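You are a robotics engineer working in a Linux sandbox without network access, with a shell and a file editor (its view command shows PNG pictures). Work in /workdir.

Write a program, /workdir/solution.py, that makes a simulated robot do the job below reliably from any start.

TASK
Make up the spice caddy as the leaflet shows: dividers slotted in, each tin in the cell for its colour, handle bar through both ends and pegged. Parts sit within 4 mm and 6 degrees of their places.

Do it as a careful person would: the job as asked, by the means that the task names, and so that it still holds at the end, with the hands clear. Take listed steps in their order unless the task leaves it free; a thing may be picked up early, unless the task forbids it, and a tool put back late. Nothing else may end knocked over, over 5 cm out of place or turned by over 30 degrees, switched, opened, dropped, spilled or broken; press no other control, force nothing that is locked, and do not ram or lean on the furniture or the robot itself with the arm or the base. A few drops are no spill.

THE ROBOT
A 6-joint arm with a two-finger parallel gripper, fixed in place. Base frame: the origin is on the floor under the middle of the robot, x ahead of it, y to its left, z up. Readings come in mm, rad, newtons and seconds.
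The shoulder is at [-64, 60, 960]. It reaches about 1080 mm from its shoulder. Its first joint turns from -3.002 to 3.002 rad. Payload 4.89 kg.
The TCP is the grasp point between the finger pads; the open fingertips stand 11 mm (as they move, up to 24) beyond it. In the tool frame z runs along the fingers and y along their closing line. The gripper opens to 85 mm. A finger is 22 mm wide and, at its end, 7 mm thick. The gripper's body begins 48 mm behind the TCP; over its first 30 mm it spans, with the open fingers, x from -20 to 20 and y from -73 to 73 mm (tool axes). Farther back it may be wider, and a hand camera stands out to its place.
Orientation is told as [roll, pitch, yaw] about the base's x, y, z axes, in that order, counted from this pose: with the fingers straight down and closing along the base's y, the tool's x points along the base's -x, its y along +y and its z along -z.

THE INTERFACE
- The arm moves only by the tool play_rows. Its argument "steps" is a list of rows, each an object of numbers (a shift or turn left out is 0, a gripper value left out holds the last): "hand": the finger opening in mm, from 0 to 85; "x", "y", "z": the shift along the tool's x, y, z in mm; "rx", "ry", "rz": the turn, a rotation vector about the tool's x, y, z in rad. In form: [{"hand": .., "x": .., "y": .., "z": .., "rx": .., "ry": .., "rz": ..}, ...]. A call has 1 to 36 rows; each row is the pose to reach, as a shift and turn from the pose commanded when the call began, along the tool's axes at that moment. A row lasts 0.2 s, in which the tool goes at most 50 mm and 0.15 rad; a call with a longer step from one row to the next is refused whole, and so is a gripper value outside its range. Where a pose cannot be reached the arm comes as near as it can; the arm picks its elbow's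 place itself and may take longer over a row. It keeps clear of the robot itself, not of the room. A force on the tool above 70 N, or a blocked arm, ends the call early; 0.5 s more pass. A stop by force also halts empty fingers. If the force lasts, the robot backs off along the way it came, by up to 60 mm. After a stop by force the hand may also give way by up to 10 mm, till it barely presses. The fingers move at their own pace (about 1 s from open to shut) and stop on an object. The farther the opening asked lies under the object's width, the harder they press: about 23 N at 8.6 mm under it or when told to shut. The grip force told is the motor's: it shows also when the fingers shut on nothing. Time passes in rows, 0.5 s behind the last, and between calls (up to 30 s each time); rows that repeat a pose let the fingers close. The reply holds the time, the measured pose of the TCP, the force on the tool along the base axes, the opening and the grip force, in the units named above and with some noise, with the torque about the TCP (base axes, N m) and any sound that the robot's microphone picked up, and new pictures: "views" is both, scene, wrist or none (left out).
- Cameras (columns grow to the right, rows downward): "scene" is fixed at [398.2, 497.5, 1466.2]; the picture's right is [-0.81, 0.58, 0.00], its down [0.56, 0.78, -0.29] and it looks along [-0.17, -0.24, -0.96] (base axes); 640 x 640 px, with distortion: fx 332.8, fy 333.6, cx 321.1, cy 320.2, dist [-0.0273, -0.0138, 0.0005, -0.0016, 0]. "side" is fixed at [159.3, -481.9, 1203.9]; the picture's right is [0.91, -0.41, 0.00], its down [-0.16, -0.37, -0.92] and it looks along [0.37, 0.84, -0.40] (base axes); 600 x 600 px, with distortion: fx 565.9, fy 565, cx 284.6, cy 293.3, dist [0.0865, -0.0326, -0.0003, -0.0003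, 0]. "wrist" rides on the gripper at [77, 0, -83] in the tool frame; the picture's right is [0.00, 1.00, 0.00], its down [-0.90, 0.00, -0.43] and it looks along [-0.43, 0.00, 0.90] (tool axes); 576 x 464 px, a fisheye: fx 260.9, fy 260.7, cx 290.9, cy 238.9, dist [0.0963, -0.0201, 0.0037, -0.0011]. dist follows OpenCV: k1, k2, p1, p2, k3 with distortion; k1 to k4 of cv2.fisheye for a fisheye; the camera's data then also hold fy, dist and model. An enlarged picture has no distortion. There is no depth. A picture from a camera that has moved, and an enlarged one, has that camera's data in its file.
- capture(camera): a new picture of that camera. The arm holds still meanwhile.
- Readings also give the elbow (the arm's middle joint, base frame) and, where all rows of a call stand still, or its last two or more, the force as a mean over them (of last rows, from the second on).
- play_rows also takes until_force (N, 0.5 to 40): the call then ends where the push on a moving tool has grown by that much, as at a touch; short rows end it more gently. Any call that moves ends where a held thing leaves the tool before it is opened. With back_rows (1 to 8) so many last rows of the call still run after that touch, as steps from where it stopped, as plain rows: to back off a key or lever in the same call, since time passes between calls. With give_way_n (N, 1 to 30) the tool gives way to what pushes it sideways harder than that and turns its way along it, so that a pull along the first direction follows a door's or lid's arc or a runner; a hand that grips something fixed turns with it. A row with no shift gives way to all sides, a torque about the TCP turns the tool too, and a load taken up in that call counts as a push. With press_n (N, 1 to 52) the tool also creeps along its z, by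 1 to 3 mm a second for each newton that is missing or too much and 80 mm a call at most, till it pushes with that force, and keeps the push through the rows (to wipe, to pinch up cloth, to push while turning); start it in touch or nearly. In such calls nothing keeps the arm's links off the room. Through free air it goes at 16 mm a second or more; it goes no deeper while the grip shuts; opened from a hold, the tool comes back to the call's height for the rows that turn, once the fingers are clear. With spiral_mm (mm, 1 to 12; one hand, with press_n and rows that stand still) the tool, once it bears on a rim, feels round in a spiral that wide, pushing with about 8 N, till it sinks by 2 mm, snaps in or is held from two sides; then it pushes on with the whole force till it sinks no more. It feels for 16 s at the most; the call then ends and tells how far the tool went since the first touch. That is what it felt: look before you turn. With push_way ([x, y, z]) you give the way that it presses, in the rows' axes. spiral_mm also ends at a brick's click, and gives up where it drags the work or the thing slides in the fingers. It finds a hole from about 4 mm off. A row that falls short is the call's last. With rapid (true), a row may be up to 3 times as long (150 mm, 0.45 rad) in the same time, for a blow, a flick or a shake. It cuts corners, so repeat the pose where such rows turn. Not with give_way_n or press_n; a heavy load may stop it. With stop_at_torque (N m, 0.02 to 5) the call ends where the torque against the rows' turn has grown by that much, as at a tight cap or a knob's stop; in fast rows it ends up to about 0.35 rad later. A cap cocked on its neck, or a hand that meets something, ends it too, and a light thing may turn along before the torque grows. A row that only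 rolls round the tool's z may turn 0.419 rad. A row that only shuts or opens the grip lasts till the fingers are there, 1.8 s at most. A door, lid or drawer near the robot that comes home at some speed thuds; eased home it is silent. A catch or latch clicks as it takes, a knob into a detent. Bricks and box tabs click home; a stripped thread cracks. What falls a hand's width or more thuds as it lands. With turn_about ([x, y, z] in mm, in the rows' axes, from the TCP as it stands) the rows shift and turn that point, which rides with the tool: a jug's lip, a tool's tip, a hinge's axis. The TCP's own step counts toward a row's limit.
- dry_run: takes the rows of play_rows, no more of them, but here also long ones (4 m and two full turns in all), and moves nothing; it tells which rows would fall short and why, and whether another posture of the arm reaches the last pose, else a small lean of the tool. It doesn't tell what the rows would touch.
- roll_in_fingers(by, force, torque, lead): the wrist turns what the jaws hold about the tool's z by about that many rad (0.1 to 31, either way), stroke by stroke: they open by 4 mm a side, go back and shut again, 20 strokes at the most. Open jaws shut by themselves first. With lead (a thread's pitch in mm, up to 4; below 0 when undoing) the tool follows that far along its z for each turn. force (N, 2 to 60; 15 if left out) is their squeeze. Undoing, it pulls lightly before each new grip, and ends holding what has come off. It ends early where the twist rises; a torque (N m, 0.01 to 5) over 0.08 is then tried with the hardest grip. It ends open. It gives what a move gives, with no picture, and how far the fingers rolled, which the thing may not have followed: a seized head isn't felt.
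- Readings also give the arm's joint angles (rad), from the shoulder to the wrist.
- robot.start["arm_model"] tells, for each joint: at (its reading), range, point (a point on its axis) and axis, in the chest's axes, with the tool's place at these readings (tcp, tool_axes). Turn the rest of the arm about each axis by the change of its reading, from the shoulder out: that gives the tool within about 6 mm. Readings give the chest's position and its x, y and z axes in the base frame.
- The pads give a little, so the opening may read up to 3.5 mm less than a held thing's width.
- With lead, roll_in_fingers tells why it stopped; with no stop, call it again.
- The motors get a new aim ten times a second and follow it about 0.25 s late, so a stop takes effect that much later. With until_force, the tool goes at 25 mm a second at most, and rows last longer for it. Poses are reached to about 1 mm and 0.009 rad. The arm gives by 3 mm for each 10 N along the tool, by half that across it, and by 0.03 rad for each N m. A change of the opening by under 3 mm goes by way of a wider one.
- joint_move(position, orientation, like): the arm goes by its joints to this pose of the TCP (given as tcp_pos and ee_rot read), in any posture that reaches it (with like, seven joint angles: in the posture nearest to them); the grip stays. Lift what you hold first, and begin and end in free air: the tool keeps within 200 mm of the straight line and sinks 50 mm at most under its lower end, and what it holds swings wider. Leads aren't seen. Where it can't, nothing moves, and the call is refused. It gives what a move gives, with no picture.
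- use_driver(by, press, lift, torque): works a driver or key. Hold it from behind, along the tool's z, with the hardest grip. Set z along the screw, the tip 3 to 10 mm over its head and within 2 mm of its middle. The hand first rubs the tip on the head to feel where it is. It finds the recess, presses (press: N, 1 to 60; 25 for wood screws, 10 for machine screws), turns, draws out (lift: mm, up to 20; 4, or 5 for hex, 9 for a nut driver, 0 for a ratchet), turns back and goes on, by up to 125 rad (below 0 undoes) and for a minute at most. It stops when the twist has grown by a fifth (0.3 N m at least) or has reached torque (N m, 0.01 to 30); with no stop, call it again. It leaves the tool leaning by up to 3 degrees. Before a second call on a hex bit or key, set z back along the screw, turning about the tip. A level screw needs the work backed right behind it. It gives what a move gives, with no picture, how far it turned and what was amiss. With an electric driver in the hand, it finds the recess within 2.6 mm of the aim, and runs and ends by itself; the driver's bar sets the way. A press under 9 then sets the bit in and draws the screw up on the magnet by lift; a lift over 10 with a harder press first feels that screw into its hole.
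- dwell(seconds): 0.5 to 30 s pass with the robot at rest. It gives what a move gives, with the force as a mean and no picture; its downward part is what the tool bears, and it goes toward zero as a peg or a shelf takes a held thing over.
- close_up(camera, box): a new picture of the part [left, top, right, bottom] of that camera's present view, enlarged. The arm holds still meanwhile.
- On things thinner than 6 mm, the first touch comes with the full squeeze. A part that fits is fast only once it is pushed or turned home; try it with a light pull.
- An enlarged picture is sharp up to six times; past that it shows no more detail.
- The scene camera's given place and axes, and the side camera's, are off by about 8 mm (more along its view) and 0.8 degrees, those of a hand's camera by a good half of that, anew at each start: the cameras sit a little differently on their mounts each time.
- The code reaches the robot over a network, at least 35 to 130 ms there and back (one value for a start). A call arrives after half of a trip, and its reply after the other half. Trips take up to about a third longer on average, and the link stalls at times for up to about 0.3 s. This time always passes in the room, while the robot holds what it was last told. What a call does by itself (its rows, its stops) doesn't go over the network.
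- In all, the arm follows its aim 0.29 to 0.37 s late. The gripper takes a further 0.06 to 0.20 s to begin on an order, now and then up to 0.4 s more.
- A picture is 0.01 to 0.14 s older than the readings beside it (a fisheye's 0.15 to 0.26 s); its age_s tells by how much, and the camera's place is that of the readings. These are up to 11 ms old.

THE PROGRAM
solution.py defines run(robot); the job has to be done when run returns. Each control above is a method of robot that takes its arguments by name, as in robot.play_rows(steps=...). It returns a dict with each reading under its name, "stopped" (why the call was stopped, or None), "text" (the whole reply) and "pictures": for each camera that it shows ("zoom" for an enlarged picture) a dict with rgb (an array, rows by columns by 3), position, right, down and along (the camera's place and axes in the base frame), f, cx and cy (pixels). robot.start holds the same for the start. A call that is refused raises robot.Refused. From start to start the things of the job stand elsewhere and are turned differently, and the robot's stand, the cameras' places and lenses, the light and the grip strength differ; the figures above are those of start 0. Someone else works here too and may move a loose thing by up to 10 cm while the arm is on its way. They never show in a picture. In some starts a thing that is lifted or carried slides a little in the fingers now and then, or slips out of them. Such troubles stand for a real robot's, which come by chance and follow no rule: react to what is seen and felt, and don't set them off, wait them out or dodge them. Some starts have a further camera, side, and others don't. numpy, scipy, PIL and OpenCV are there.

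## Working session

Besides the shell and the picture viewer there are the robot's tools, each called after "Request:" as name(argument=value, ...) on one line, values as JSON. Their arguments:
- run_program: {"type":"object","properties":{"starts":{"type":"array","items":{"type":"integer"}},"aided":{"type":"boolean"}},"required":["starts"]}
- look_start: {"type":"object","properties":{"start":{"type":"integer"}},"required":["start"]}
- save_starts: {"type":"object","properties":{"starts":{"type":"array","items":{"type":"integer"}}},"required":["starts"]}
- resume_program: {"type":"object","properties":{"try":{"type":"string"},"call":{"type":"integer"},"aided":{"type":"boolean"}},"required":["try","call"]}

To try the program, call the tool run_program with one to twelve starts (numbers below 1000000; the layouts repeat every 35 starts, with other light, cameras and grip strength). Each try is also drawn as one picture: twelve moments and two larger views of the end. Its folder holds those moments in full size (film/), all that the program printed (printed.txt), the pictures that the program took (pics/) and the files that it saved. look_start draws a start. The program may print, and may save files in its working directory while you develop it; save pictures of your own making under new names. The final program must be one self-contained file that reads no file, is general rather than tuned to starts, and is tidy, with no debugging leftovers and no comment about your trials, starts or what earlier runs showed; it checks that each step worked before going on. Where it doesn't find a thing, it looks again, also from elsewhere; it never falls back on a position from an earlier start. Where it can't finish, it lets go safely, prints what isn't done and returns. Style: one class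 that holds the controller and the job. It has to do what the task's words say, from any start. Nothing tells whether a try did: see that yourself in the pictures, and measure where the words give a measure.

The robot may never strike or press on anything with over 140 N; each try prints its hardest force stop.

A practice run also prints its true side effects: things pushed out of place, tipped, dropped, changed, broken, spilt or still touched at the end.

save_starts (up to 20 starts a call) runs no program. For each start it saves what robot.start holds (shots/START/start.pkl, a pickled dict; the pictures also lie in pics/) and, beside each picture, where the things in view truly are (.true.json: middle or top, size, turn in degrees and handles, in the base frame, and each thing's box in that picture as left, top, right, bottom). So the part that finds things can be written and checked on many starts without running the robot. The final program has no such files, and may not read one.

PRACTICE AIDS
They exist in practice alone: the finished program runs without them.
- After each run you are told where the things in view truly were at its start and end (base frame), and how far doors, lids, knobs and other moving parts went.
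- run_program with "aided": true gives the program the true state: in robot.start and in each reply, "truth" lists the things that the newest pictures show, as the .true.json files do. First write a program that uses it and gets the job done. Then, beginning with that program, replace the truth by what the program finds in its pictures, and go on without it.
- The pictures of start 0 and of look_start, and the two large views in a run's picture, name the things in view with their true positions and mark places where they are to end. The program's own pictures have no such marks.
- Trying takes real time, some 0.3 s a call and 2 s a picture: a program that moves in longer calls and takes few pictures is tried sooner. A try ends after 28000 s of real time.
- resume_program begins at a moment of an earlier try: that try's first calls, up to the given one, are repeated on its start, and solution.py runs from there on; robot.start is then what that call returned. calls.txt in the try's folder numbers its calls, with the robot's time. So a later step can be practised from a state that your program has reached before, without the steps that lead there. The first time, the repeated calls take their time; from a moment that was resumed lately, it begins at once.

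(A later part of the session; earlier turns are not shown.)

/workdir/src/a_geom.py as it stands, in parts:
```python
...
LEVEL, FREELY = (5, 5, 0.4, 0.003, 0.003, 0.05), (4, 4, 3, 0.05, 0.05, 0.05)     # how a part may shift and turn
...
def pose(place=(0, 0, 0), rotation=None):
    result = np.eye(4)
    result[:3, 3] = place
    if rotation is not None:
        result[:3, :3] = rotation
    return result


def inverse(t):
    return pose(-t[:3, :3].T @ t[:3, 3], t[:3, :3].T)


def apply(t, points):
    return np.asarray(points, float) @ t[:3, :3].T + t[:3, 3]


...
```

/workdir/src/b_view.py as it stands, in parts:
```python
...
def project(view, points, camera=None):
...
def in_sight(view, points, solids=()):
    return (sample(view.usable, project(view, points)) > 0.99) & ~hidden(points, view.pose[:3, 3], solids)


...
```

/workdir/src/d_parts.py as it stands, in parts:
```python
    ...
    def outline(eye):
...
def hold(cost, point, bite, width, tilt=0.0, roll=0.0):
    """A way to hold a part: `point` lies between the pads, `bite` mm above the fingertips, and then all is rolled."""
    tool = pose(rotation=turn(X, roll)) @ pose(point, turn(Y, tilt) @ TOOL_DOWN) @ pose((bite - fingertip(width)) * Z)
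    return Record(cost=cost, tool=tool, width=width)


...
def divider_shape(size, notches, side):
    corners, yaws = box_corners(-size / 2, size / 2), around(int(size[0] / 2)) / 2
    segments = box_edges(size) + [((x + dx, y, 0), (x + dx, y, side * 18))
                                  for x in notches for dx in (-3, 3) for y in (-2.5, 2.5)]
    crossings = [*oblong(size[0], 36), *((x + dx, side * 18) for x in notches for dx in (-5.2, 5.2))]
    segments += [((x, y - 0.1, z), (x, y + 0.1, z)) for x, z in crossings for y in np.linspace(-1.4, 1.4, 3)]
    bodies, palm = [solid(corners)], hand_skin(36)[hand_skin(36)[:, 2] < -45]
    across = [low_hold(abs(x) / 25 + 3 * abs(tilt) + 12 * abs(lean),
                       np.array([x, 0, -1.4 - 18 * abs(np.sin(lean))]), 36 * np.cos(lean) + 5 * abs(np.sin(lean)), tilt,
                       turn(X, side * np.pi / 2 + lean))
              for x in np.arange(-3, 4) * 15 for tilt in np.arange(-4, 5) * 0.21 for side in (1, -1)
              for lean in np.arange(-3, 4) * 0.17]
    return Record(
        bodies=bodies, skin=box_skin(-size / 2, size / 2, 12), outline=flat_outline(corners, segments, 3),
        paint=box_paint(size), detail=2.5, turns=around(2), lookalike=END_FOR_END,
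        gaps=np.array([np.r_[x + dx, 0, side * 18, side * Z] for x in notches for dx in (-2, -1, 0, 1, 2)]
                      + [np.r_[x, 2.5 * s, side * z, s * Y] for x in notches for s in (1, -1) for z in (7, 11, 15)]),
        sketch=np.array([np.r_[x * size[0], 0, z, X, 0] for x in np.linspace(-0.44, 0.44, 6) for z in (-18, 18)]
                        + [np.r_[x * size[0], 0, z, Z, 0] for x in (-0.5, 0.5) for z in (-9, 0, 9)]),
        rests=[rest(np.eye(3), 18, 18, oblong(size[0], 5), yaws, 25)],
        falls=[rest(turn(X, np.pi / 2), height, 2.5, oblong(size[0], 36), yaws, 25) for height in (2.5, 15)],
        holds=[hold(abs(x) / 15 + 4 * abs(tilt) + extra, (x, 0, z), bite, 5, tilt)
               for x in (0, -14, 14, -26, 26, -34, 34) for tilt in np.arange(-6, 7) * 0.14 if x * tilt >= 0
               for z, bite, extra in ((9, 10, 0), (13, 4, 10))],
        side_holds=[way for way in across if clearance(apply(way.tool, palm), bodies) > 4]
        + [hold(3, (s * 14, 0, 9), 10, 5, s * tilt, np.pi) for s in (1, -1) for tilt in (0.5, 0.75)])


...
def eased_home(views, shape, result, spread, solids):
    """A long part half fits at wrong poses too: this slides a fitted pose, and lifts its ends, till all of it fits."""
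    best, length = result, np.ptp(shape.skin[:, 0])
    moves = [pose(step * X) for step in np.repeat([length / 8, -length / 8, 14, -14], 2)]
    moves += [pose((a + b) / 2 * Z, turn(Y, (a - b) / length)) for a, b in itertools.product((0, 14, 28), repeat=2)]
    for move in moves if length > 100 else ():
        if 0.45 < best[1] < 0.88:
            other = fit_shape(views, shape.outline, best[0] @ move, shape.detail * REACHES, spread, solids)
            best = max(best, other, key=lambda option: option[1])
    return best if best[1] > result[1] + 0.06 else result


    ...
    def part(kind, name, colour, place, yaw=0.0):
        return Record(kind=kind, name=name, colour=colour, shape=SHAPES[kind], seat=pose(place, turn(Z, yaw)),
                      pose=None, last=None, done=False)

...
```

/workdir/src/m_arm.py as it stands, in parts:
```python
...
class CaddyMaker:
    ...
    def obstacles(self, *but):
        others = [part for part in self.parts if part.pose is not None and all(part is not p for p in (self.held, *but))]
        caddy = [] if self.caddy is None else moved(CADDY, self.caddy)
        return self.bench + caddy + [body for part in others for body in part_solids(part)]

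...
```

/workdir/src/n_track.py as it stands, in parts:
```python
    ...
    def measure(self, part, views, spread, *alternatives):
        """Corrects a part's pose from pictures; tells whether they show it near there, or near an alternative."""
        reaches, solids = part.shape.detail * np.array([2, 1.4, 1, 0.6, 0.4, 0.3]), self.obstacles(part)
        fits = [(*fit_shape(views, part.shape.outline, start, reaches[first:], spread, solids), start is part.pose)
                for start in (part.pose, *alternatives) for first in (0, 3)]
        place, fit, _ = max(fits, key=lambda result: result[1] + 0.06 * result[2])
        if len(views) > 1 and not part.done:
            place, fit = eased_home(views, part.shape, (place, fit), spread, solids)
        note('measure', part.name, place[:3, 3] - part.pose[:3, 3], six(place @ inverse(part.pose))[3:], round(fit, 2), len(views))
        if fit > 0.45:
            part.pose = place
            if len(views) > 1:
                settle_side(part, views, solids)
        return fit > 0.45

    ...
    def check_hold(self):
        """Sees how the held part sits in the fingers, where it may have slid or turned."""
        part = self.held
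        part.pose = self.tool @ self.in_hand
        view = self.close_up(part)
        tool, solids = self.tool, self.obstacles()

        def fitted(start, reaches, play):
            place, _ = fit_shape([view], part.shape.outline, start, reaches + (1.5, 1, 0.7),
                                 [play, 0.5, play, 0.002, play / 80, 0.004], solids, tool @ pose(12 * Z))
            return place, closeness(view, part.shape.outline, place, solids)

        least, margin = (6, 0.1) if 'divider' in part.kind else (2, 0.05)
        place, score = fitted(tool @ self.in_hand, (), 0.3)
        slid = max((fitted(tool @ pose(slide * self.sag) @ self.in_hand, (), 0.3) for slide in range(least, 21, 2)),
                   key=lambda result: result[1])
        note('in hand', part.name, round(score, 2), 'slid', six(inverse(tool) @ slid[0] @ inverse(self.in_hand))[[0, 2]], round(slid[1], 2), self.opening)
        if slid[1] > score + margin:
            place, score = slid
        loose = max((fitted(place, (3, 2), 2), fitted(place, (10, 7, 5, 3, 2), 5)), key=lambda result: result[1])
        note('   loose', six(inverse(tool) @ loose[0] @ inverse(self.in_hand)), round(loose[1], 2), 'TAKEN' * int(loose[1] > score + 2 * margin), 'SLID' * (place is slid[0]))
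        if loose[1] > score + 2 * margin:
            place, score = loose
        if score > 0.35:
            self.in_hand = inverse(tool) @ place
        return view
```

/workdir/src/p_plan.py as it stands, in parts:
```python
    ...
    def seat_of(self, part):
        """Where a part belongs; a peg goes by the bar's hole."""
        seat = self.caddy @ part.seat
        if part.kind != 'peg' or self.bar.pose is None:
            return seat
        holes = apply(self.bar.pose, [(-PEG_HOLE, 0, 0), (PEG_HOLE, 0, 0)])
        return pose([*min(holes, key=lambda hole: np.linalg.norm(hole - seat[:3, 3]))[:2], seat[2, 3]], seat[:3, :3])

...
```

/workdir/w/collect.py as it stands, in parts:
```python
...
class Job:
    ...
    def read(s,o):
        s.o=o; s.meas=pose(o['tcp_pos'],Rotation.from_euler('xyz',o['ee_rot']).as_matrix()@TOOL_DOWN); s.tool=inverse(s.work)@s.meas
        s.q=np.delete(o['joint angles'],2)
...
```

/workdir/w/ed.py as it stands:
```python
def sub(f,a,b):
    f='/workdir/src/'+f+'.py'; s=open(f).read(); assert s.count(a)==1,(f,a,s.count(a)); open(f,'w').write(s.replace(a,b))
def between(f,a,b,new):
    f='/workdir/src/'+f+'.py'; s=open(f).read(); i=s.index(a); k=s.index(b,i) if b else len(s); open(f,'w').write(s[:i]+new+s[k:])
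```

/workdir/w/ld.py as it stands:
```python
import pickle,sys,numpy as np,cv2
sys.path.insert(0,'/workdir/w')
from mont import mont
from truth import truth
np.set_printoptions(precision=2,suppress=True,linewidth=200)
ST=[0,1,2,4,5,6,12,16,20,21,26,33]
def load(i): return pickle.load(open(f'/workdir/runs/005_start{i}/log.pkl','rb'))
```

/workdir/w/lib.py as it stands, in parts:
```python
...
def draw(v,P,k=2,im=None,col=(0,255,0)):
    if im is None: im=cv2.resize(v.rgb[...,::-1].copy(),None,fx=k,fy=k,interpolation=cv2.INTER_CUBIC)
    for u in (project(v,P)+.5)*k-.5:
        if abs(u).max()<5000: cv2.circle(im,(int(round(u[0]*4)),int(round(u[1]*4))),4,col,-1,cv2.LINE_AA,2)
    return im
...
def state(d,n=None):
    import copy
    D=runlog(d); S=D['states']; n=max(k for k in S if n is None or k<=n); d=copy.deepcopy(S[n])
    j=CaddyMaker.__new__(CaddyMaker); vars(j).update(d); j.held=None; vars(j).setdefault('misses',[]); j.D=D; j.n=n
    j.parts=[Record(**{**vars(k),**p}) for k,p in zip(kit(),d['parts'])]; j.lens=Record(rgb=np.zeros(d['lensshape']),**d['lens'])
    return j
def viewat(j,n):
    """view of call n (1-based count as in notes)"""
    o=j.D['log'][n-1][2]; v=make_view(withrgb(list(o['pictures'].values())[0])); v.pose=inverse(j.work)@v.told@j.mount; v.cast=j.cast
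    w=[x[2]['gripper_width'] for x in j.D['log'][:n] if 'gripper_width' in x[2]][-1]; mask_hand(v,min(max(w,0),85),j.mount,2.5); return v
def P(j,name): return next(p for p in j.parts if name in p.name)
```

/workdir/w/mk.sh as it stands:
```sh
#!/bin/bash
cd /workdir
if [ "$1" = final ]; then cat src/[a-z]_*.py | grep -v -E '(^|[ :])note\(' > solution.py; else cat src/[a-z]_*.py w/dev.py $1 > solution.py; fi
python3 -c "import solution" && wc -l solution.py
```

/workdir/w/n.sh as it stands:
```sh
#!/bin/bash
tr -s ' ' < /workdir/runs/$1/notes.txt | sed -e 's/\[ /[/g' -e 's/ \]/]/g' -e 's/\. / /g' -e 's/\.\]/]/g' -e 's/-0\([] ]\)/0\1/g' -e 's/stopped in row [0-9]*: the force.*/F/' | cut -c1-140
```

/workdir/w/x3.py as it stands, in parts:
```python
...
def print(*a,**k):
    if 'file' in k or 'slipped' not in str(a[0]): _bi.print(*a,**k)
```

```bash
cd /workdir/w; python3 - <<'E'
from ed import *
sub('n_track',"        if len(views) > 1 and not part.done:\n","        if len(views) > 1:\n")
E
cat > t54.py <<'E'
from lib import *
def pics(j,n,k):
    out=[]
    for m in range(n,0,-1):
        if j.D['log'][m-1][2]['pictures']: out.append(viewat(j,m))
        if len(out)==k: return out[::-1]
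for run,n,k,name in (('037_start137',117,3,'divider 4'),('037_start137',139,3,'divider 4'),('037_start137',151,6,'divider 4'),('037_start137',151,6,'divider 3'),('034_start128',71,3,'divider 1'),('037_start136',133,6,'divider 1'),('037_start136',133,6,'divider 2'),('037_start136',133,6,'divider 3'),('037_start136',133,6,'divider 4')):
    j=state(run,n); p=P(j,name); V=pics(j,n,k); p.pose=j.seat_of(p); t=time.time(); j.measure(p,V,FREELY); print(round(time.time()-t,1))
E
python3 t54.py
```

```text
measure short divider 4 [0.8 0.7 0.1] [17.9 -8.5 -1.7] 0.44 3
0.0
measure short divider 4 [-2.5  0.3 17.5] [  9.7 311.6  -7.3] 0.84 3
0.6
measure short divider 4 [-2.4  0.1 17.3] [  4.5 314.8  -6.7] 0.93 6
0.7
measure short divider 3 [-0.2 -0.1 -0.1] [ 1.4 -0.7 -0.1] 0.83 6
0.9
measure short divider 1 [-0.3 -0.2 21.1] [ -5.9 222.1   2.2] 0.93 3
0.3
measure short divider 1 [-1.1 -0.   0.3] [ 8.1  0.8 -1. ] 0.82 6
0.9
measure short divider 2 [-0.1  0.   0.1] [13.9 -0.7 -1.2] 0.87 6
0.9
measure short divider 3 [-1.1 -0.3  0.2] [-8.6 -2.5 -0.8] 0.8 6
0.9
measure short divider 4 [-1.2 -0.3  0.1] [-5.4  2.4  1. ] 0.87 6
0.9
```

```bash
cd /workdir; grep -B1 -h "SLID" runs/03[4-7]_start*/notes.txt | grep -v "^--" | tr -s ' ' | paste - - | sed -e 's/in hand//' -e 's/\[[0-9]*\] *loose//' | cut -c1-125 | sort -k2,3 | awk '{k=$3; c[k]++; print}' | grep -v tin | head -60
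```

```text
[375]  handle bar 0.73 slid [0. 2.] 0.83 15.9	 [ 0. 0.1 1.4 -0. -2.1 -0.3] 0.83 SLID
[394]  handle bar 0.45 slid [-0.1 3.9] 0.82 16.1	 [-0.1 -0.3 3.3 0. -3.8 -1.7] 0.84 SLID
[398]  handle bar 0.73 slid [0. 2.] 0.79 16.1	 [ 0. 0.1 1.4 -0. -0. -0.9] 0.8 SLID
[419]  handle bar 0.67 slid [0. 2.] 0.79 16.0	 [-0. 0.1 1.6 -0. 2.2 -0.9] 0.79 SLID
[440]  handle bar 0.72 slid [0. 1.9] 0.78 16.0	 [-0. 0.1 1.5 -0. 3.2 -0.7] 0.79 SLID
[461]  handle bar 0.72 slid [0. 1.9] 0.78 15.9	 [-0. 0.1 1.5 -0. 4.7 -0.4] 0.78 SLID
[482]  handle bar 0.71 slid [-0. 1.9] 0.77 15.8	 [-0. 0.1 1.5 -0. 4.2 -0.9] 0.79 SLID
[501]  handle bar 0.77 slid [0. 2.] 0.83 16.0	 [-0. 0. 1.6 -0. 2.8 -1. ] 0.84 SLID
[524]  handle bar 0.71 slid [-0. 2.] 0.77 15.8	 [ 0. 0.1 1.1 -0. -1.3 -1.2] 0.78 SLID
[545]  handle bar 0.71 slid [0. 2.] 0.79 15.9	 [-0. 0. 1.9 -0. 4.3 -0.3] 0.8 SLID
[583]  handle bar 0.45 slid [0. 4.] 0.83 15.7	 [ 0.2 0.1 3.2 -0. -17.2 -1. ] 0.85 SLID
[431]  left peg 0.14 slid [-0.2 14.1] 0.47 13.9	 [ 0.6 -0.5 12.9 -0. 16.6 0. ] 0.54 SLID
[163]  long divider 0.54 slid [-0. 10.] 0.81 4.7	 [ 0.1 -0.2 8.3 -0. -19.5 3.9] 0.84 SLID
[360]  right peg 0.54 slid [-0.1 1.9] 0.6 13.3	 [-0.1 0.2 -0.8 -0.1 29.8 -0. ] 0.7 SLID
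[103]  short divider 4 0.46 slid [5.9 5.3] 0.58 5.1	 [ 5.9 -0.3 4.9 -0.1 2.2 -0.9] 0.59 SLID
[59]  short divider 1 0.46 slid [4.4 4. ] 0.61 4.9	 [ 5. 0. 4.6 -0.1 -5.1 0.3] 0.57 SLID
```

```bash
cd /workdir/w; python3 - <<'E'
from ed import *
sub('d_parts',"        if 0.45 < best[1] < 0.88:","        if 0.4 < best[1] < 0.88:")
sub('d_parts',"holds=[hold(abs(x) / 15 + 4 * abs(tilt) + extra, (x, 0, z), bite, 5, tilt)","holds=[hold(abs(x) / 15 + max(4 * abs(tilt), -10 * tilt - 2) + extra, (x, 0, z), bite, 5, tilt)")
sub('n_track',"least, margin = (6, 0.1) if 'divider' in part.kind else (2, 0.05)","least, margin = (6, 0.2) if 'divider' in part.kind else (2, 0.05)")
s=open('/workdir/src/n_track.py').read().replace('score + 2 * margin','score + max(margin, 0.1)'); open('/workdir/src/n_track.py','w').write(s)
E
cat t45.py; cat ../src/m_arm.py
```

```text
from lib import *
import lib,sys
lib.note=lambda *a:0
from multiprocessing import Pool
def one(d):
    try: j=state(d,51)
    except Exception: return
    old=[p.pose for p in j.parts]
    V=[viewat(j,k) for k in range(4,52) if j.D['log'][k-1][2]['pictures']]
    for p in j.parts: p.pose=None
    j.take_stock(V,np.array([-290, 300, -560, 560]),0.55)
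    bad=[(p.name,None if p.pose is None else p.pose[:3,3],None if o is None else o[:3,3]) for p,o in zip(j.parts,old) if p.pose is None or o is None or gap(p.pose,o)[0]>1.5]
    print(d,bad,flush=True)
ds=sorted(os.path.basename(d) for r in sys.argv[1:] for d in glob.glob(f'/workdir/runs/{r}*'))
Pool(2).map(one,ds,1)
class Trouble(Exception):
    """A step did not go as it should."""


class Blocked(Trouble):
    """The arm could not get to a pose."""


class Impasse(Trouble):
    """A step cannot be done, and trying again would not help."""


class CaddyMaker:
    """Controls the robot and does the job."""

    def __init__(self, robot):
        self.robot = robot
        self.lens = make_view(robot.start['pictures']['wrist'])
        self.base = pose(np.add(robot.start['chest position'], robot.start['arm_model']['point'][0]))
        self.work = pose()          # the work frame in the base frame
        self.mount = pose()         # the wrist camera's true pose in its told one
        self.trim = pose()          # the tool's pose by the camera's readings, in the one by its own
        self.cast = np.ones(3)      # the colour that grey has in the wrist pictures
        self.bench = []
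        self.caddy = None           # the caddy's pose
        self.caddy_lost = False
        self.parts = kit()
        self.misses = []            # the tool poses of grasps that failed
        self.held = None
        self.in_hand = pose()       # the held part's pose in the tool frame
        self.sag = Z                # the way in which it would slide there
        self.bite = 0.0             # the opening with which it was taken
        self.reply = robot.start
        self.aim = self.reading     # the commanded pose, in the base frame

    # ------------------------------------------------------------ readings and reach

    @property
    def reading(self):
        return pose(self.reply['tcp_pos'], Rotation.from_euler('xyz', self.reply['ee_rot']).as_matrix() @ TOOL_DOWN)

    @property
    def tool(self):
        return inverse(self.work) @ self.reading @ self.trim

    @property
    def commanded(self):
        return inverse(self.work) @ self.aim @ self.trim

    @property
    def joints(self):
        return np.delete(self.reply['joint angles'], 2)

    @property
    def opening(self):
        return float(np.clip(self.reply['gripper_width'], 0, 85))

    @property
    def force(self):
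        return self.work[:3, :3].T @ self.reply['force']

    def solve(self, tool):
        return arm_joints(inverse(self.base) @ self.work @ tool)

    def tool_at(self, joints):
        return inverse(self.work) @ self.base @ arm_links(joints)[0]

    def homeward(self, point):
        return unit((apply(inverse(self.work), self.base[:3, 3]) - point) * [1, 1, 0])

    def obstacles(self, *but):
        others = [part for part in self.parts if part.pose is not None and all(part is not p for p in (self.held, *but))]
        caddy = [] if self.caddy is None else moved(CADDY, self.caddy)
        return self.bench + caddy + [body for part in others for body in part_solids(part)]

    def room(self, joints, solids, opening, load=None):
        """The least distance of arm, hand and load from the solids, and of hand and load from the forearm."""
        origin = inverse(self.work) @ self.base
        tool, spines = arm_links(joints)
        skin = hand_skin(round(opening)) if load is None else np.vstack([hand_skin(round(opening)), load])
        return min(clearance(apply(origin @ tool, skin), solids),
                   cdist(apply(tool, skin), spines[0][7::2]).min() - LINK_RADII[0] - 8,
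                   *(clearance(apply(origin, spine), solids, radius + 30) - radius
                     for spine, radius in zip(spines, LINK_RADII)))

    # ------------------------------------------------------------ moving

    def play(self, poses, hand=None, **options):
        """Moves through the poses, one per row; tells whether the move ran to its end."""
        corners = [self.aim] + [self.work @ target @ inverse(self.trim) for target in poses]
        path = [step for a, b in zip(corners, corners[1:]) for step in line(a, b, 48, 0.14)]
        for first in range(0, len(path), 36):
            targets = path[first:first + 36]
            steps = [inverse(self.aim) @ target for target in targets]
            rows = [dict(zip(('x', 'y', 'z', 'rx', 'ry', 'rz'), map(float, [*step[:3, 3], *rotvec(step[:3, :3])])))
                    for step in steps]
            if hand is not None:
                rows = [dict(row, hand=float(hand)) for row in rows]
            self.reply = self.robot.play_rows(steps=rows, **options)
            stop = str(self.reply['stopped'] or '')
            if not stop and ('out of reach' in self.reply['text'] or gap(targets[-1], self.reading)[0] > 20):
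                stop = 'the arm fell short'
            if not stop:
                trust = 0.8 if gap(targets[-1], self.reading)[0] > 2.5 else 0.2
                self.aim = blend(targets[-1], self.reading, trust * (np.linalg.norm(self.force) < 2.5))
            elif "row's line" in stop:
                passed = [step for a, b in zip([self.aim, *targets], targets) for step in line(a, b, 0.2, 0.002)]
                self.aim = min(passed, key=lambda step: np.hypot(*np.multiply(gap(step, self.reading), (1, 60))))
            else:
                self.aim = self.reading
            if self.held and (self.opening < self.bite - 3.3 or 'left the tool' in stop):
                part = self.held
                self.let_go(self.bite + 8)
                raise self.lose(part, 'it slipped out of the fingers')
            if stop:
                return False
        return True

    def grip(self, opening):
        self.reply = self.robot.play_rows(steps=[{'hand': float(np.clip(opening, 0, 85))}] * 2)
        if self.reply['stopped']:
            self.aim = self.reading

    def feel(self, targets, force):
        """Moves straight from pose to pose unless something pushes back; tells whether it arrived."""
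        corners = [self.commanded, *targets]
        return self.play([step for a, b in zip(corners, targets) for step in line(a, b, 7, 0.04)], until_force=force)

    def raised(self, tool, height):
        """Joint angles for the pose at that height, drawn toward the robot as far as its reach demands."""
        for pull in range(0, 500, 20):
            joints = self.solve(shifted(tool, max(height - tool[2, 3], 0) * Z + pull * self.homeward(tool[:3, 3])))
            if joints is not None:
                return joints
        return None

    def rows_through(self, corners):
        """Joint angles, one set per row, for a smooth move that rounds the given corners."""
        path = np.array(corners)
        for _ in range(4):
            cuts = np.stack([0.75 * path[:-1] + 0.25 * path[1:], 0.25 * path[:-1] + 0.75 * path[1:]], 1)
            path = np.vstack([path[0], cuts.reshape(-1, 6), path[-1]])
        poses = [arm_links(joints)[0] for joints in path]
        pace = (30 if self.held else 42, 0.12)
        rows = np.cumsum([0] + [max(np.divide(gap(a, b), pace)) + 1e-6 for a, b in zip(poses, poses[1:])])
        ramp = np.arange(int(rows[-1]) + 4) + 0.5
        speeds = np.minimum(np.minimum(ramp, ramp[::-1]) / 3, 1)
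        stations = np.cumsum(speeds) / speeds.sum() * rows[-1]
        return np.column_stack([np.interp(stations, rows, column) for column in path.T])

    def detours(self, start, goal):
        """Ever bolder lists of joint angles to pass on the way, each with how fast the way should gain room."""
        ends, chance = [self.tool_at(start), self.tool_at(goal)], np.random.default_rng(0)
        top = max(end[2, 3] for end in ends)
        plumb = [ends[0], *(turned(end, turn(np.cross(Z, end[:3, 2])), end[:3, 3]) for end in ends), ends[1]]
        for caution in (0.12, 0.03, 0.0):
            yield [], caution
            for tools, rise, repeats in itertools.product((ends, plumb), (30, 60, 100, 160, 240), (1, 2)):
                vias = [self.raised(tool, min(top + rise, max(top, 400))) for tool in tools for _ in range(repeats)]
                if all(via is not None for via in vias):
                    yield vias, caution
            for boldness in np.linspace(0.08, 0.3, 120):
                vias = [start, goal] + boldness * chance.normal([0, -1.2, 0, 0, 0, 0], 0.4, (2, 6))
                yield np.clip(vias, JOINT_LOW, JOINT_HIGH).repeat(2, 0), caution

    def travel(self, target, hand=None):
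        """Moves to a pose by a way that keeps clear of everything known."""
        start, goal = self.joints, self.solve(target)
        if goal is None:
            raise Blocked('a pose is out of reach')
        solids, opening = self.obstacles(), max(self.opening, hand or 0)
        load = apply(self.in_hand, self.held.shape.skin) if self.held else None
        ends = [(self.tool_at(joints), self.room(joints, solids, opening, load)) for joints in (start, goal)]

        def clear(joints, caution):
            tool = self.tool_at(joints)
            needed = min(22, *(room - 2 + caution * gap(tool, end)[0] for end, room in ends))
            return self.room(joints, solids, opening, load) >= needed

        for vias, caution in self.detours(start, goal):
            rows = self.rows_through([start, *vias, goal])
            if all(clear(joints, caution) for joints in np.vstack([rows, (rows[1:] + rows[:-1]) / 2])):
                if not self.play([self.tool_at(joints) for joints in rows] + [target] * 2, hand):
                    raise Blocked('a move was cut short')
                return
        raise Blocked('no clear way was found')

    # ------------------------------------------------------------ looking

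    def picture(self, points=None):
        """A wrist picture; given points, a close-up that takes them in."""
        if points is None:
            picture = self.robot.capture(camera='wrist')['pictures']['wrist']
        else:
            size = np.array(self.lens.rgb.shape[1::-1])
            pixels = np.clip(project(self.lens, points, self.tool @ CAMERA @ self.mount), 0, size)
            half = np.clip(np.ptp(pixels, axis=0).max() / 2, 48, 180)
            middle = np.clip((pixels.min(0) + pixels.max(0)) / 2, half, size - half)
            box = [int(value) for value in (*(middle - half), *(middle + half))]
            picture = self.robot.close_up(camera='wrist', box=box)['pictures']['zoom']
        view = make_view(picture)
        view.pose, view.cast = inverse(self.work) @ view.told @ self.mount, self.cast
        self.trim = inverse(self.reading) @ view.told @ inverse(CAMERA)
        mask_hand(view, self.opening, self.mount, 2.5)
        return view

    def look(self, target, radius, earlier=(), distance=250, rather=Z):
        """Takes a close-up of a place, from a direction unlike those of the earlier views."""
        solids = self.obstacles()
        blinds = [body for body in solids if clearance(target[None], [body]) > 12]
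        spots = target + np.array([0.5 * min(radius, 40) * heading(a) for a in around(6)])
        load = apply(self.in_hand, self.held.shape.skin) if self.held else None
        options = []
        for tilt, bearing in [(0, 0), *itertools.product((0.25, 0.5, 0.75, 1.0), around(12))]:
            lean = turn(heading(bearing), tilt)
            eye = target + distance * lean[:, 2]
            cost = 4 * np.linalg.norm(lean[:, 2] - rather) ** 2 + 6 * hidden(spots, eye, blinds).mean()
            cost += sum(3 * np.exp(-(np.linalg.norm(unit(view.pose[:3, 3] - target) - lean[:, 2]) / 0.4) ** 2)
                        for view in earlier)
            for yaw in around(8):
                rotation = lean @ turn(Z, yaw) @ turn(Y, CAMERA_PITCH - 0.25) @ TOOL_DOWN
                joints = self.solve(pose(eye - rotation @ CAMERA_PLACE, rotation))
                if joints is not None and joints[2] > 0.3:
                    options.append((cost + 0.3 * abs(joints - self.joints).max() + 0.1 * abs(joints[5]), joints))
        for _, joints in sorted(options, key=lambda option: option[0]):
            if self.room(joints, solids, self.opening, load) >= 25 and self.tool_at(joints)[2, 3] > 125:
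                self.travel(self.tool_at(joints))
                return self.picture(target + radius * np.vstack([np.eye(3), -np.eye(3)]) @ self.tool[:3, :3].T)
        raise Trouble('a place cannot be looked at')

    def look_round(self, spot):
        """Close-ups that show a stretch of the table from three sides."""
        views = []
        for _ in range(3):
            views.append(self.look(np.array([*spot, 30.0]), 175, views, SEARCH_DISTANCE))
        return views

    def find_caddy(self):
        """Sets the work frame from a wrist picture taken high over the table."""
        guess = find_mat(make_view(self.robot.start['pictures']['scene']))
        bearing = np.arctan2(*(guess[1::-1, 3] - self.base[1::-1, 3]))
        self.play(line(self.tool, shifted(self.tool, (MAT_HEIGHT + 400 - self.tool[2, 3]) * Z), 40))
        for angle in (bearing, bearing + 0.2, 0.0, 0.5, -0.5):
            place = self.base[:3, 3] * [1, 1, 0] + 520 * heading(angle) + (MAT_HEIGHT + 460) * Z
            self.travel(pose(place, turn(Z, angle / 2) @ turn(Y, -0.15) @ TOOL_DOWN), 85)
            view = self.picture()
            work, _, fit = calibrate([view], find_mat(view), (12, 8, 5, 3))
            if fit > 0.4:
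                self.work, self.caddy = work, pose()
                self.bench = bench_solids() + moved([block(*PEDESTAL), block(*MAST)], inverse(work))
                return view
        raise Trouble('the caddy was not found')
```

```bash
cd /workdir/w; time timeout 550 python3 t45.py 037 036 2>&1 | cut -c1-200 | grep -v "\[\]$"; cd ..; w/mk.sh
```

```text
1942 solution.py
real	9m10.017s
user	0m0.513s
sys	0m0.060s
```

Request:
run_program(starts=[137,139,142,144,146,147,152,153])

```text
start 137: the program ran to its end; ended at 951 s after 449 calls; force stops 0; side effects: none; picture: runs/038_start137/film.png
truly, at the start (base frame, mm): short divider middle [480.0, 602.0, 768.0], turned 0.0 degrees; short divider middle [480.0, 648.0, 768.0], turned 0.0 degrees; short divider middle [480.0, 158.0, 768.0], turned 0.0 degrees; short divider middle [480.0, 112.0, 768.0], turned 0.0 degrees; long divider middle [490.0, 380.0, 768.0], turned -90.0 degrees; black spice tin middle [367.0, 732.0, 780.0], turned -154.0 degrees; green spice tin middle [538.0, 40.0, 790.0], turned 147.0 degrees; pink spice tin middle [721.0, 715.0, 790.0], turned 161.0 degrees; white spice tin middle [711.0, 177.0, 790.0], turned 9.0 degrees; blue spice tin middle [436.0, -39.0, 780.0], turned 108.0 degrees; red spice tin middle [773.0, -46.0, 761.0], turned 28.0 degrees; yellow spice tin middle [713.0, 620.0, 790.0], turned -37.0 degrees; purple spice tin middle [765.0, 97.0, 780.0], turned -4.0 degrees; orange spice tin middle [462.0, 764.0, 780.0], turned -135.0 degrees; teal spice tin middle [610.0, 783.0, 780.0], turned -154.0 degrees; handle bar middle [438.0, 380.0, 768.0], turned -90.0 degrees
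truly, at the end (base frame, mm): short divider middle [610.0, 293.0, 786.0], turned 180.0 degrees; short divider middle [610.0, 467.0, 786.0], turned 0.0 degrees; short divider middle [610.0, 351.0, 786.0], turned 0.0 degrees; short divider middle [610.0, 409.0, 786.0], turned 0.0 degrees; long divider middle [610.0, 379.0, 786.0], turned -90.0 degrees; black spice tin middle [642.0, 496.0, 808.0], turned -125.0 degrees; green spice tin middle [641.0, 438.0, 808.0], turned -152.0 degrees; pink spice tin middle [641.0, 380.0, 808.0], turned 178.0 degrees; white spice tin middle [640.0, 322.0, 808.0], turned 51.0 degrees; blue spice tin middle [640.0, 264.0, 808.0], turned -150.0 degrees; red spice tin middle [581.0, 496.0, 808.0], turned -131.0 degrees; yellow spice tin middle [581.0, 438.0, 808.0], turned -18.0 degrees; purple spice tin middle [581.0, 381.0, 808.0], turned 43.0 degrees; orange spice tin middle [581.0, 322.0, 808.0], turned 121.0 degrees; teal spice tin middle [581.0, 264.0, 808.0], turned 103.0 degrees; handle bar middle [611.0, 379.0, 889.0], turned 90.0 degrees
short divider 1: it slipped out of the fingers
The caddy is made up.
calls 449 real 1304 cpu 183

start 139: the program ran to its end; ended at 913 s after 437 calls; force stops 0; side effects: none; picture: runs/038_start139/film.png
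truly, at the start (base frame, mm): short divider middle [480.0, 602.0, 768.0], turned 0.0 degrees; short divider middle [480.0, 648.0, 768.0], turned 0.0 degrees; short divider middle [480.0, 158.0, 768.0], turned 0.0 degrees; short divider middle [480.0, 112.0, 768.0], turned 0.0 degrees; long divider middle [490.0, 380.0, 768.0], turned -90.0 degrees; black spice tin middle [721.0, 532.0, 790.0], turned 175.0 degrees; green spice tin middle [695.0, -55.0, 761.0], turned 0.0 degrees; pink spice tin middle [365.0, 697.0, 780.0], turned 56.0 degrees; white spice tin middle [722.0, 298.0, 790.0], turned 21.0 degrees; blue spice tin middle [446.0, -48.0, 761.0], turned -5.0 degrees; red spice tin middle [559.0, 65.0, 790.0], turned 24.0 degrees; yellow spice tin middle [572.0, 787.0, 780.0], turned -45.0 degrees; purple spice tin middle [731.0, 78.0, 790.0], turned -21.0 degrees; orange spice tin middle [625.0, 794.0, 762.0], turned -175.0 degrees; teal spice tin middle [782.0, 706.0, 780.0], turned 69.0 degrees; handle bar middle [438.0, 380.0, 768.0], turned -90.0 degrees
truly, at the end (base frame, mm): short divider middle [610.0, 293.0, 786.0], turned 0.0 degrees; short divider middle [610.0, 467.0, 786.0], turned 0.0 degrees; short divider middle [610.0, 351.0, 786.0], turned 0.0 degrees; short divider middle [609.0, 409.0, 786.0], turned 0.0 degrees; long divider middle [610.0, 380.0, 786.0], turned -90.0 degrees; black spice tin middle [641.0, 496.0, 808.0], turned -125.0 degrees; green spice tin middle [641.0, 439.0, 808.0], turned 87.0 degrees; pink spice tin middle [641.0, 380.0, 808.0], turned 51.0 degrees; white spice tin middle [640.0, 322.0, 808.0], turned 58.0 degrees; blue spice tin middle [641.0, 263.0, 808.0], turned 1.0 degrees; red spice tin middle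 [581.0, 496.0, 808.0], turned 90.0 degrees; yellow spice tin middle [581.0, 439.0, 808.0], turned -51.0 degrees; purple spice tin middle [580.0, 379.0, 808.0], turned 34.0 degrees; orange spice tin middle [581.0, 322.0, 808.0], turned 72.0 degrees; teal spice tin middle [580.0, 264.0, 808.0], turned -39.0 degrees; handle bar middle [611.0, 382.0, 889.0], turned 90.0 degrees
The caddy is made up.
calls 437 real 1318 cpu 161

start 142: the program ran to its end; ended at 880 s after 442 calls; force stops 0; side effects: none; picture: runs/038_start142/film.png
truly, at the start (base frame, mm): short divider middle [530.0, 552.0, 768.0], turned 0.0 degrees; short divider middle [530.0, 598.0, 768.0], turned 0.0 degrees; short divider middle [530.0, 108.0, 768.0], turned 0.0 degrees; short divider middle [530.0, 62.0, 768.0], turned 0.0 degrees; long divider middle [540.0, 330.0, 768.0], turned -90.0 degrees; black spice tin middle [615.0, 662.0, 790.0], turned -107.0 degrees; green spice tin middle [824.0, 9.0, 780.0], turned -150.0 degrees; pink spice tin middle [753.0, 679.0, 790.0], turned 88.0 degrees; white spice tin middle [726.0, -53.0, 780.0], turned 140.0 degrees; blue spice tin middle [840.0, 50.0, 761.0], turned 71.0 degrees; red spice tin middle [578.0, -23.0, 790.0], turned 10.0 degrees; yellow spice tin middle [407.0, 489.0, 780.0], turned -55.0 degrees; purple spice tin middle [644.0, -74.0, 780.0], turned 17.0 degrees; orange spice tin middle [482.0, 739.0, 780.0], turned -165.0 degrees; teal spice tin middle [835.0, 583.0, 780.0], turned -16.0 degrees; handle bar middle [488.0, 330.0, 768.0], turned -90.0 degrees
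truly, at the end (base frame, mm): short divider middle [661.0, 359.0, 786.0], turned 0.0 degrees; short divider middle [660.0, 417.0, 786.0], turned 0.0 degrees; short divider middle [660.0, 301.0, 786.0], turned 0.0 degrees; short divider middle [660.0, 243.0, 786.0], turned -180.0 degrees; long divider middle [661.0, 329.0, 786.0], turned -90.0 degrees; black spice tin middle [689.0, 447.0, 808.0], turned -58.0 degrees; green spice tin middle [690.0, 387.0, 808.0], turned -90.0 degrees; pink spice tin middle [690.0, 331.0, 808.0], turned 100.0 degrees; white spice tin middle [691.0, 273.0, 808.0], turned -154.0 degrees; blue spice tin middle [690.0, 213.0, 808.0], turned 38.0 degrees; red spice tin middle [629.0, 447.0, 808.0], turned 89.0 degrees; yellow spice tin middle [630.0, 388.0, 808.0], turned -145.0 degrees; purple spice tin middle [631.0, 331.0, 808.0], turned 83.0 degrees; orange spice tin middle [630.0, 273.0, 808.0], turned -170.0 degrees; teal spice tin middle [630.0, 213.0, 808.0], turned -112.0 degrees; handle bar middle [660.0, 331.0, 889.0], turned 90.0 degrees
The caddy is made up.
calls 442 real 1271 cpu 158

start 144: the program ran to its end; ended at 995 s after 471 calls; force stops 0; side effects: none; picture: runs/038_start144/film.png
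truly, at the start (base frame, mm): short divider middle [580.0, 552.0, 768.0], turned 0.0 degrees; short divider middle [580.0, 598.0, 768.0], turned 0.0 degrees; short divider middle [580.0, 108.0, 768.0], turned 0.0 degrees; short divider middle [580.0, 62.0, 768.0], turned 0.0 degrees; long divider middle [590.0, 330.0, 768.0], turned -90.0 degrees; black spice tin middle [451.0, 476.0, 761.0], turned 87.0 degrees; green spice tin middle [727.0, 75.0, 790.0], turned 127.0 degrees; pink spice tin middle [718.0, 556.0, 790.0], turned 128.0 degrees; white spice tin middle [713.0, -83.0, 780.0], turned -20.0 degrees; blue spice tin middle [801.0, -105.0, 761.0], turned -176.0 degrees; red spice tin middle [821.0, 198.0, 790.0], turned -68.0 degrees; yellow spice tin middle [865.0, 691.0, 780.0], turned 75.0 degrees; purple spice tin middle [641.0, -102.0, 762.0], turned 5.0 degrees; orange spice tin middle [462.0, 645.0, 780.0], turned -32.0 degrees; teal spice tin middle [763.0, 766.0, 761.0], turned -1.0 degrees; handle bar middle [484.0, 160.0, 748.0], turned 87.0 degrees
truly, at the end (base frame, mm): short divider middle [710.0, 359.0, 786.0], turned 0.0 degrees; short divider middle [710.0, 418.0, 786.0], turned 0.0 degrees; short divider middle [710.0, 301.0, 786.0], turned 0.0 degrees; short divider middle [710.0, 244.0, 786.0], turned 0.0 degrees; long divider middle [711.0, 331.0, 786.0], turned -90.0 degrees; black spice tin middle [740.0, 447.0, 808.0], turned 23.0 degrees; green spice tin middle [740.0, 388.0, 808.0], turned 177.0 degrees; pink spice tin middle [741.0, 330.0, 808.0], turned 128.0 degrees; white spice tin middle [741.0, 273.0, 808.0], turned 45.0 degrees; blue spice tin middle [741.0, 213.0, 808.0], turned -157.0 degrees; red spice tin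 middle [682.0, 447.0, 808.0], turned 3.0 degrees; yellow spice tin middle [681.0, 388.0, 808.0], turned 75.0 degrees; purple spice tin middle [681.0, 331.0, 808.0], turned 84.0 degrees; orange spice tin middle [680.0, 272.0, 808.0], turned -31.0 degrees; teal spice tin middle [680.0, 214.0, 808.0], turned -95.0 degrees; handle bar middle [711.0, 330.0, 889.0], turned 90.0 degrees
left peg: it slipped out of the fingers
The caddy is made up.
calls 471 real 1415 cpu 205

start 146: the program ran to its end; ended at 1067 s after 500 calls; force stops 0; side effects: none; picture: runs/038_start146/film.png
truly, at the start (base frame, mm): short divider middle [480.0, 602.0, 768.0], turned 0.0 degrees; short divider middle [480.0, 648.0, 768.0], turned 0.0 degrees; short divider middle [480.0, 158.0, 768.0], turned 0.0 degrees; short divider middle [480.0, 112.0, 768.0], turned 0.0 degrees; long divider middle [490.0, 380.0, 768.0], turned -90.0 degrees; black spice tin middle [368.0, 413.0, 780.0], turned 56.0 degrees; green spice tin middle [771.0, 60.0, 780.0], turned -70.0 degrees; pink spice tin middle [815.0, 641.0, 761.0], turned -88.0 degrees; white spice tin middle [692.0, 59.0, 790.0], turned -159.0 degrees; blue spice tin middle [685.0, 178.0, 790.0], turned 20.0 degrees; red spice tin middle [378.0, 233.0, 780.0], turned -55.0 degrees; yellow spice tin middle [605.0, 794.0, 780.0], turned -53.0 degrees; purple spice tin middle [554.0, -26.0, 780.0], turned -50.0 degrees; orange spice tin middle [416.0, 806.0, 762.0], turned 5.0 degrees; teal spice tin middle [618.0, 644.0, 790.0], turned 39.0 degrees; handle bar middle [438.0, 380.0, 768.0], turned -90.0 degrees
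truly, at the end (base frame, mm): short divider middle [610.0, 409.0, 786.0], turned 0.0 degrees; short divider middle [610.0, 467.0, 786.0], turned 0.0 degrees; short divider middle [610.0, 351.0, 786.0], turned 0.0 degrees; short divider middle [610.0, 293.0, 786.0], turned 0.0 degrees; long divider middle [610.0, 380.0, 786.0], turned -90.0 degrees; black spice tin middle [640.0, 495.0, 808.0], turned 110.0 degrees; green spice tin middle [640.0, 437.0, 808.0], turned -9.0 degrees; pink spice tin middle [640.0, 382.0, 808.0], turned 92.0 degrees; white spice tin middle [641.0, 322.0, 808.0], turned -105.0 degrees; blue spice tin middle [641.0, 264.0, 808.0], turned 21.0 degrees; red spice tin middle [581.0, 496.0, 808.0], turned -13.0 degrees; yellow spice tin middle [581.0, 439.0, 808.0], turned -54.0 degrees; purple spice tin middle [581.0, 380.0, 808.0], turned 16.0 degrees; orange spice tin middle [580.0, 323.0, 808.0], turned -100.0 degrees; teal spice tin middle [580.0, 264.0, 808.0], turned 101.0 degrees; handle bar middle [611.0, 382.0, 889.0], turned 90.0 degrees
pink tin: it slipped out of the fingers
teal tin: it slipped out of the fingers
The caddy is made up.
calls 500 real 1399 cpu 190

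start 147: the program ran to its end; ended at 819 s after 416 calls; force stops 0; side effects: none; picture: runs/038_start147/film.png
truly, at the start (base frame, mm): short divider middle [430.0, 652.0, 768.0], turned 0.0 degrees; short divider middle [430.0, 698.0, 768.0], turned 0.0 degrees; short divider middle [430.0, 208.0, 768.0], turned 0.0 degrees; short divider middle [430.0, 162.0, 768.0], turned 0.0 degrees; long divider middle [440.0, 430.0, 768.0], turned -90.0 degrees; black spice tin middle [405.0, 824.0, 780.0], turned -18.0 degrees; green spice tin middle [578.0, 165.0, 790.0], turned 126.0 degrees; pink spice tin middle [320.0, 554.0, 780.0], turned 100.0 degrees; white spice tin middle [315.0, 166.0, 780.0], turned 118.0 degrees; blue spice tin middle [665.0, 227.0, 790.0], turned 19.0 degrees; red spice tin middle [683.0, 129.0, 790.0], turned 157.0 degrees; yellow spice tin middle [486.0, 831.0, 780.0], turned 21.0 degrees; purple spice tin middle [446.0, 26.0, 780.0], turned 122.0 degrees; orange spice tin middle [332.0, 483.0, 780.0], turned -6.0 degrees; teal spice tin middle [625.0, 718.0, 790.0], turned 99.0 degrees; handle bar middle [388.0, 430.0, 768.0], turned -90.0 degrees
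truly, at the end (base frame, mm): short divider middle [561.0, 343.0, 786.0], turned 0.0 degrees; short divider middle [560.0, 517.0, 786.0], turned 0.0 degrees; short divider middle [560.0, 401.0, 786.0], turned 0.0 degrees; short divider middle [560.0, 459.0, 786.0], turned 0.0 degrees; long divider middle [561.0, 429.0, 786.0], turned -90.0 degrees; black spice tin middle [590.0, 547.0, 808.0], turned 0.0 degrees; green spice tin middle [590.0, 488.0, 808.0], turned 168.0 degrees; pink spice tin middle [591.0, 430.0, 808.0], turned 95.0 degrees; white spice tin middle [590.0, 373.0, 808.0], turned 160.0 degrees; blue spice tin middle [592.0, 316.0, 808.0], turned 91.0 degrees; red spice tin middle [530.0, 547.0, 808.0], turned -143.0 degrees; yellow spice tin middle [532.0, 489.0, 808.0], turned 10.0 degrees; purple spice tin middle [532.0, 430.0, 808.0], turned -154.0 degrees; orange spice tin middle [531.0, 372.0, 808.0], turned -6.0 degrees; teal spice tin middle [529.0, 314.0, 808.0], turned -4.0 degrees; handle bar middle [560.0, 433.0, 889.0], turned 90.0 degrees
The caddy is made up.
calls 416 real 1230 cpu 162

start 152: the program ran to its end; ended at 872 s after 438 calls; force stops 0; side effects: none; picture: runs/038_start152/film.png
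truly, at the start (base frame, mm): short divider middle [630.0, 52.0, 768.0], turned 0.0 degrees; short divider middle [630.0, 98.0, 768.0], turned 0.0 degrees; short divider middle [630.0, -392.0, 768.0], turned 0.0 degrees; short divider middle [630.0, -438.0, 768.0], turned 0.0 degrees; long divider middle [640.0, -170.0, 768.0], turned -90.0 degrees; black spice tin middle [702.0, 248.0, 762.0], turned -9.0 degrees; green spice tin middle [874.0, -205.0, 790.0], turned -92.0 degrees; pink spice tin middle [855.0, 92.0, 790.0], turned 10.0 degrees; white spice tin middle [521.0, -443.0, 780.0], turned -90.0 degrees; blue spice tin middle [940.0, -488.0, 780.0], turned -153.0 degrees; red spice tin middle [815.0, -381.0, 790.0], turned 137.0 degrees; yellow spice tin middle [788.0, 260.0, 762.0], turned -178.0 degrees; purple spice tin middle [763.0, -562.0, 780.0], turned -167.0 degrees; orange spice tin middle [510.0, 144.0, 780.0], turned -165.0 degrees; teal spice tin middle [845.0, 246.0, 762.0], turned -178.0 degrees; handle bar middle [588.0, -170.0, 768.0], turned -90.0 degrees
truly, at the end (base frame, mm): short divider middle [759.0, -140.0, 786.0], turned 0.0 degrees; short divider middle [760.0, -257.0, 786.0], turned -180.0 degrees; short divider middle [760.0, -83.0, 786.0], turned 0.0 degrees; short divider middle [760.0, -199.0, 786.0], turned 0.0 degrees; long divider middle [760.0, -170.0, 786.0], turned -90.0 degrees; black spice tin middle [790.0, -53.0, 808.0], turned -8.0 degrees; green spice tin middle [791.0, -112.0, 808.0], turned -116.0 degrees; pink spice tin middle [791.0, -170.0, 808.0], turned -32.0 degrees; white spice tin middle [791.0, -229.0, 808.0], turned -84.0 degrees; blue spice tin middle [789.0, -286.0, 808.0], turned 159.0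 degrees; red spice tin middle [729.0, -53.0, 808.0], turned -79.0 degrees; yellow spice tin middle [731.0, -111.0, 808.0], turned -165.0 degrees; purple spice tin middle [731.0, -170.0, 808.0], turned -72.0 degrees; orange spice tin middle [731.0, -228.0, 808.0], turned 146.0 degrees; teal spice tin middle [730.0, -286.0, 808.0], turned -4.0 degrees; handle bar middle [760.0, -170.0, 889.0], turned 90.0 degrees
The caddy is made up.
calls 438 real 1343 cpu 182

start 153: the program ran to its end; ended at 872 s after 425 calls; force stops 0; side effects: none; picture: runs/038_start153/film.png
truly, at the start (base frame, mm): short divider middle [580.0, 602.0, 768.0], turned 0.0 degrees; short divider middle [580.0, 648.0, 768.0], turned 0.0 degrees; short divider middle [580.0, 158.0, 768.0], turned 0.0 degrees; short divider middle [580.0, 112.0, 768.0], turned 0.0 degrees; long divider middle [590.0, 380.0, 768.0], turned -90.0 degrees; black spice tin middle [808.0, 628.0, 790.0], turned -30.0 degrees; green spice tin middle [695.0, 44.0, 790.0], turned -11.0 degrees; pink spice tin middle [828.0, 714.0, 790.0], turned -42.0 degrees; white spice tin middle [812.0, -54.0, 761.0], turned -5.0 degrees; blue spice tin middle [890.0, 106.0, 780.0], turned 134.0 degrees; red spice tin middle [487.0, 246.0, 780.0], turned 67.0 degrees; yellow spice tin middle [691.0, 798.0, 780.0], turned 99.0 degrees; purple spice tin middle [815.0, 119.0, 790.0], turned 104.0 degrees; orange spice tin middle [616.0, 783.0, 780.0], turned 21.0 degrees; teal spice tin middle [540.0, 765.0, 780.0], turned 35.0 degrees; handle bar middle [538.0, 380.0, 768.0], turned -90.0 degrees
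truly, at the end (base frame, mm): short divider middle [710.0, 293.0, 786.0], turned 0.0 degrees; short divider middle [710.0, 409.0, 786.0], turned 0.0 degrees; short divider middle [710.0, 351.0, 786.0], turned 0.0 degrees; short divider middle [710.0, 467.0, 786.0], turned 0.0 degrees; long divider middle [711.0, 380.0, 786.0], turned -90.0 degrees; black spice tin middle [740.0, 496.0, 808.0], turned 24.0 degrees; green spice tin middle [741.0, 439.0, 808.0], turned 43.0 degrees; pink spice tin middle [742.0, 382.0, 808.0], turned -30.0 degrees; white spice tin middle [741.0, 321.0, 808.0], turned 52.0 degrees; blue spice tin middle [741.0, 264.0, 808.0], turned -148.0 degrees; red spice tin middle [680.0, 497.0, 808.0], turned 116.0 degrees; yellow spice tin middle [681.0, 439.0, 808.0], turned 110.0 degrees; purple spice tin middle [682.0, 381.0, 808.0], turned 152.0 degrees; orange spice tin middle [681.0, 322.0, 808.0], turned 29.0 degrees; teal spice tin middle [680.0, 264.0, 808.0], turned -73.0 degrees; handle bar middle [710.0, 381.0, 889.0], turned 90.0 degrees
The caddy is made up.
calls 425 real 1331 cpu 187
```

```bash
cd /workdir; pgrep -af t45; for s in 147 139 146 137; do echo "== $s"; w/n.sh 038_start$s | grep -E "seated\? handle|measure handle|draw|caddy \[" | tail -14 | grep -v "^.*caddy.*XX" | awk '/caddy/{c=$0;next}{print}END{print c}'; done
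```

```text
== 147
[369] measure handle bar [-0.2 0.2 -1.3] [-6 4 1.5] 0.96 6
[369] seated? handle bar [0.4 -0.4 -0.8] [0.1 0]
[377] measure handle bar [-0.1 -0.1 0] [0 0 0.5] 0.81 1
[380] measure handle bar [0 0.1 0] [0 0 0.2] 0.8 1
[392] measure handle bar [0.1 1.4 0] [0 0 0] 0.55 1
[395] measure handle bar [0.1 0.1 0] [0 0 0] 0.46 1
[415] measure handle bar [-0.6 -1.3 -0.1] [2.8 -0.5 1.7] 0.94 6
[415] seated? handle bar [0.6 0.1 -0.9] [-0.1 0]
[415] caddy [0.1 -0.1 0.4 0 0 -0.6] 0.88
== 139
[394] measure handle bar [0.3 0.7 -1.2] [4.6 -2.8 -1.1] 0.97 6
[394] seated? handle bar [0.3 -0.5 -0.5] [0 0]
[402] measure handle bar [-0.3 0.1 0] [0 0 0] 0.67 1
[405] measure handle bar [0.3 -0.8 0] [0 0 1.1] 0.75 1
[417] measure handle bar [-0.5 1.5 0] [0 0 0.1] 0.68 1
[420] measure handle bar [0 0.1 0] [0 0 0] 0.74 1
[436] measure handle bar [0.2 0.3 0.2] [-0.4 -3 0.4] 0.96 6
[436] seated? handle bar [1.5 -0.3 -0.3] [0 0.2]
[436] caddy [-0.1 -0.2 0.1 0 0 -0.3] 0.89
== 146
[457] measure handle bar [0.3 0.7 -0.6] [-2.5 1.3 1] 0.96 6
[457] seated? handle bar [1.2 -0.7 -0.9] [-0.1 -0.1]
[465] measure handle bar [0.2 0.3 0] [0 0 -0.2] 0.76 1
[468] measure handle bar [0.1 -0.1 0] [0 0 -0.2] 0.82 1
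[480] measure handle bar [-0.1 -0.1 0] [0 0 0] 0.74 1
[483] measure handle bar [-0.2 -0.2 0] [0 0 0] 0.71 1
[499] measure handle bar [0.1 0 -0.1] [-0.5 -2.8 0.6] 0.93 6
[499] seated? handle bar [1.1 -0.9 -0.9] [0 0]
[499] caddy [0 0 0.3 0 0 0.4] 0.87
== 137
[409] measure handle bar [0.1 0.4 0] [0 0 0] 0.75 1
[412] measure handle bar [-0.2 -0.1 0] [0 0 0] 0.78 1
[428] measure handle bar [0 1.1 -0.1] [2.5 3.3 -0.5] 0.96 6
[428] seated? handle bar [2.6 -0.5 -0.9] [-0.1 -0.2]
[428] seated? handle bar [2.6 -0.5 -0.9] [-0.1 -0.2]
[428] draw 2.5707753205525066 0.09116264803277921
[430] measure handle bar [0.3 0.6 0] [0.2 0 -0.4] 0.88 1
[436] measure handle bar [0 0.1 0] [2.4 0 -1.6] 0.85 1
[436] seated? handle bar [-0.3 -0.7 -0.4] [-0.2 0]
[448] measure handle bar [-0.2 -0.1 -0.3] [-3.9 3.4 0.9] 0.95 6
[448] seated? handle bar [-0.4 -0.5 -0.6] [0 -0.2]
[448] caddy [-0.1 -0.2 0.3 0 0 -0.1] 0.91
```

```bash
cd /workdir/w; cat >> lib.py <<'E'
def pics(j,n,k):
    out=[]
    for m in range(n,0,-1):
        if j.D['log'][m-1][2]['pictures']: out.append(viewat(j,m))
        if len(out)==k: return out[::-1]
def crop(v,pts,centre,r=30,k=6):
    im=draw(v,pts,k); u=(project(v,centre)*k).astype(int); im=cv2.copyMakeBorder(im,*[r*k]*4,0)
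    if (u<0).any() or (u>=np.array(v.rgb.shape[1::-1])*k).any(): return np.zeros((2*r*k,2*r*k,3),np.uint8)
    return im[u[1]:u[1]+2*r*k,u[0]:u[0]+2*r*k]
E
cat > t55.py <<'E'
from lib import *
j=state('038_start147',415); V=pics(j,415,6); b=j.bar; ims=[]
for i,v in enumerate(V):
    o=b.shape.outline(apply(inverse(b.pose),v.pose[:3,3])); p=apply(b.pose,o[:,:3]); p=p[in_sight(v,p,j.obstacles(b))]
    ims.append(crop(v,p,np.array([0,178*(1 if i<3 else -1),139.]),40,6))
cv2.imwrite('o.png',np.vstack([np.hstack(ims[:3]),np.hstack(ims[3:])]))
E
python3 t55.py
```

```text
(no output)
```

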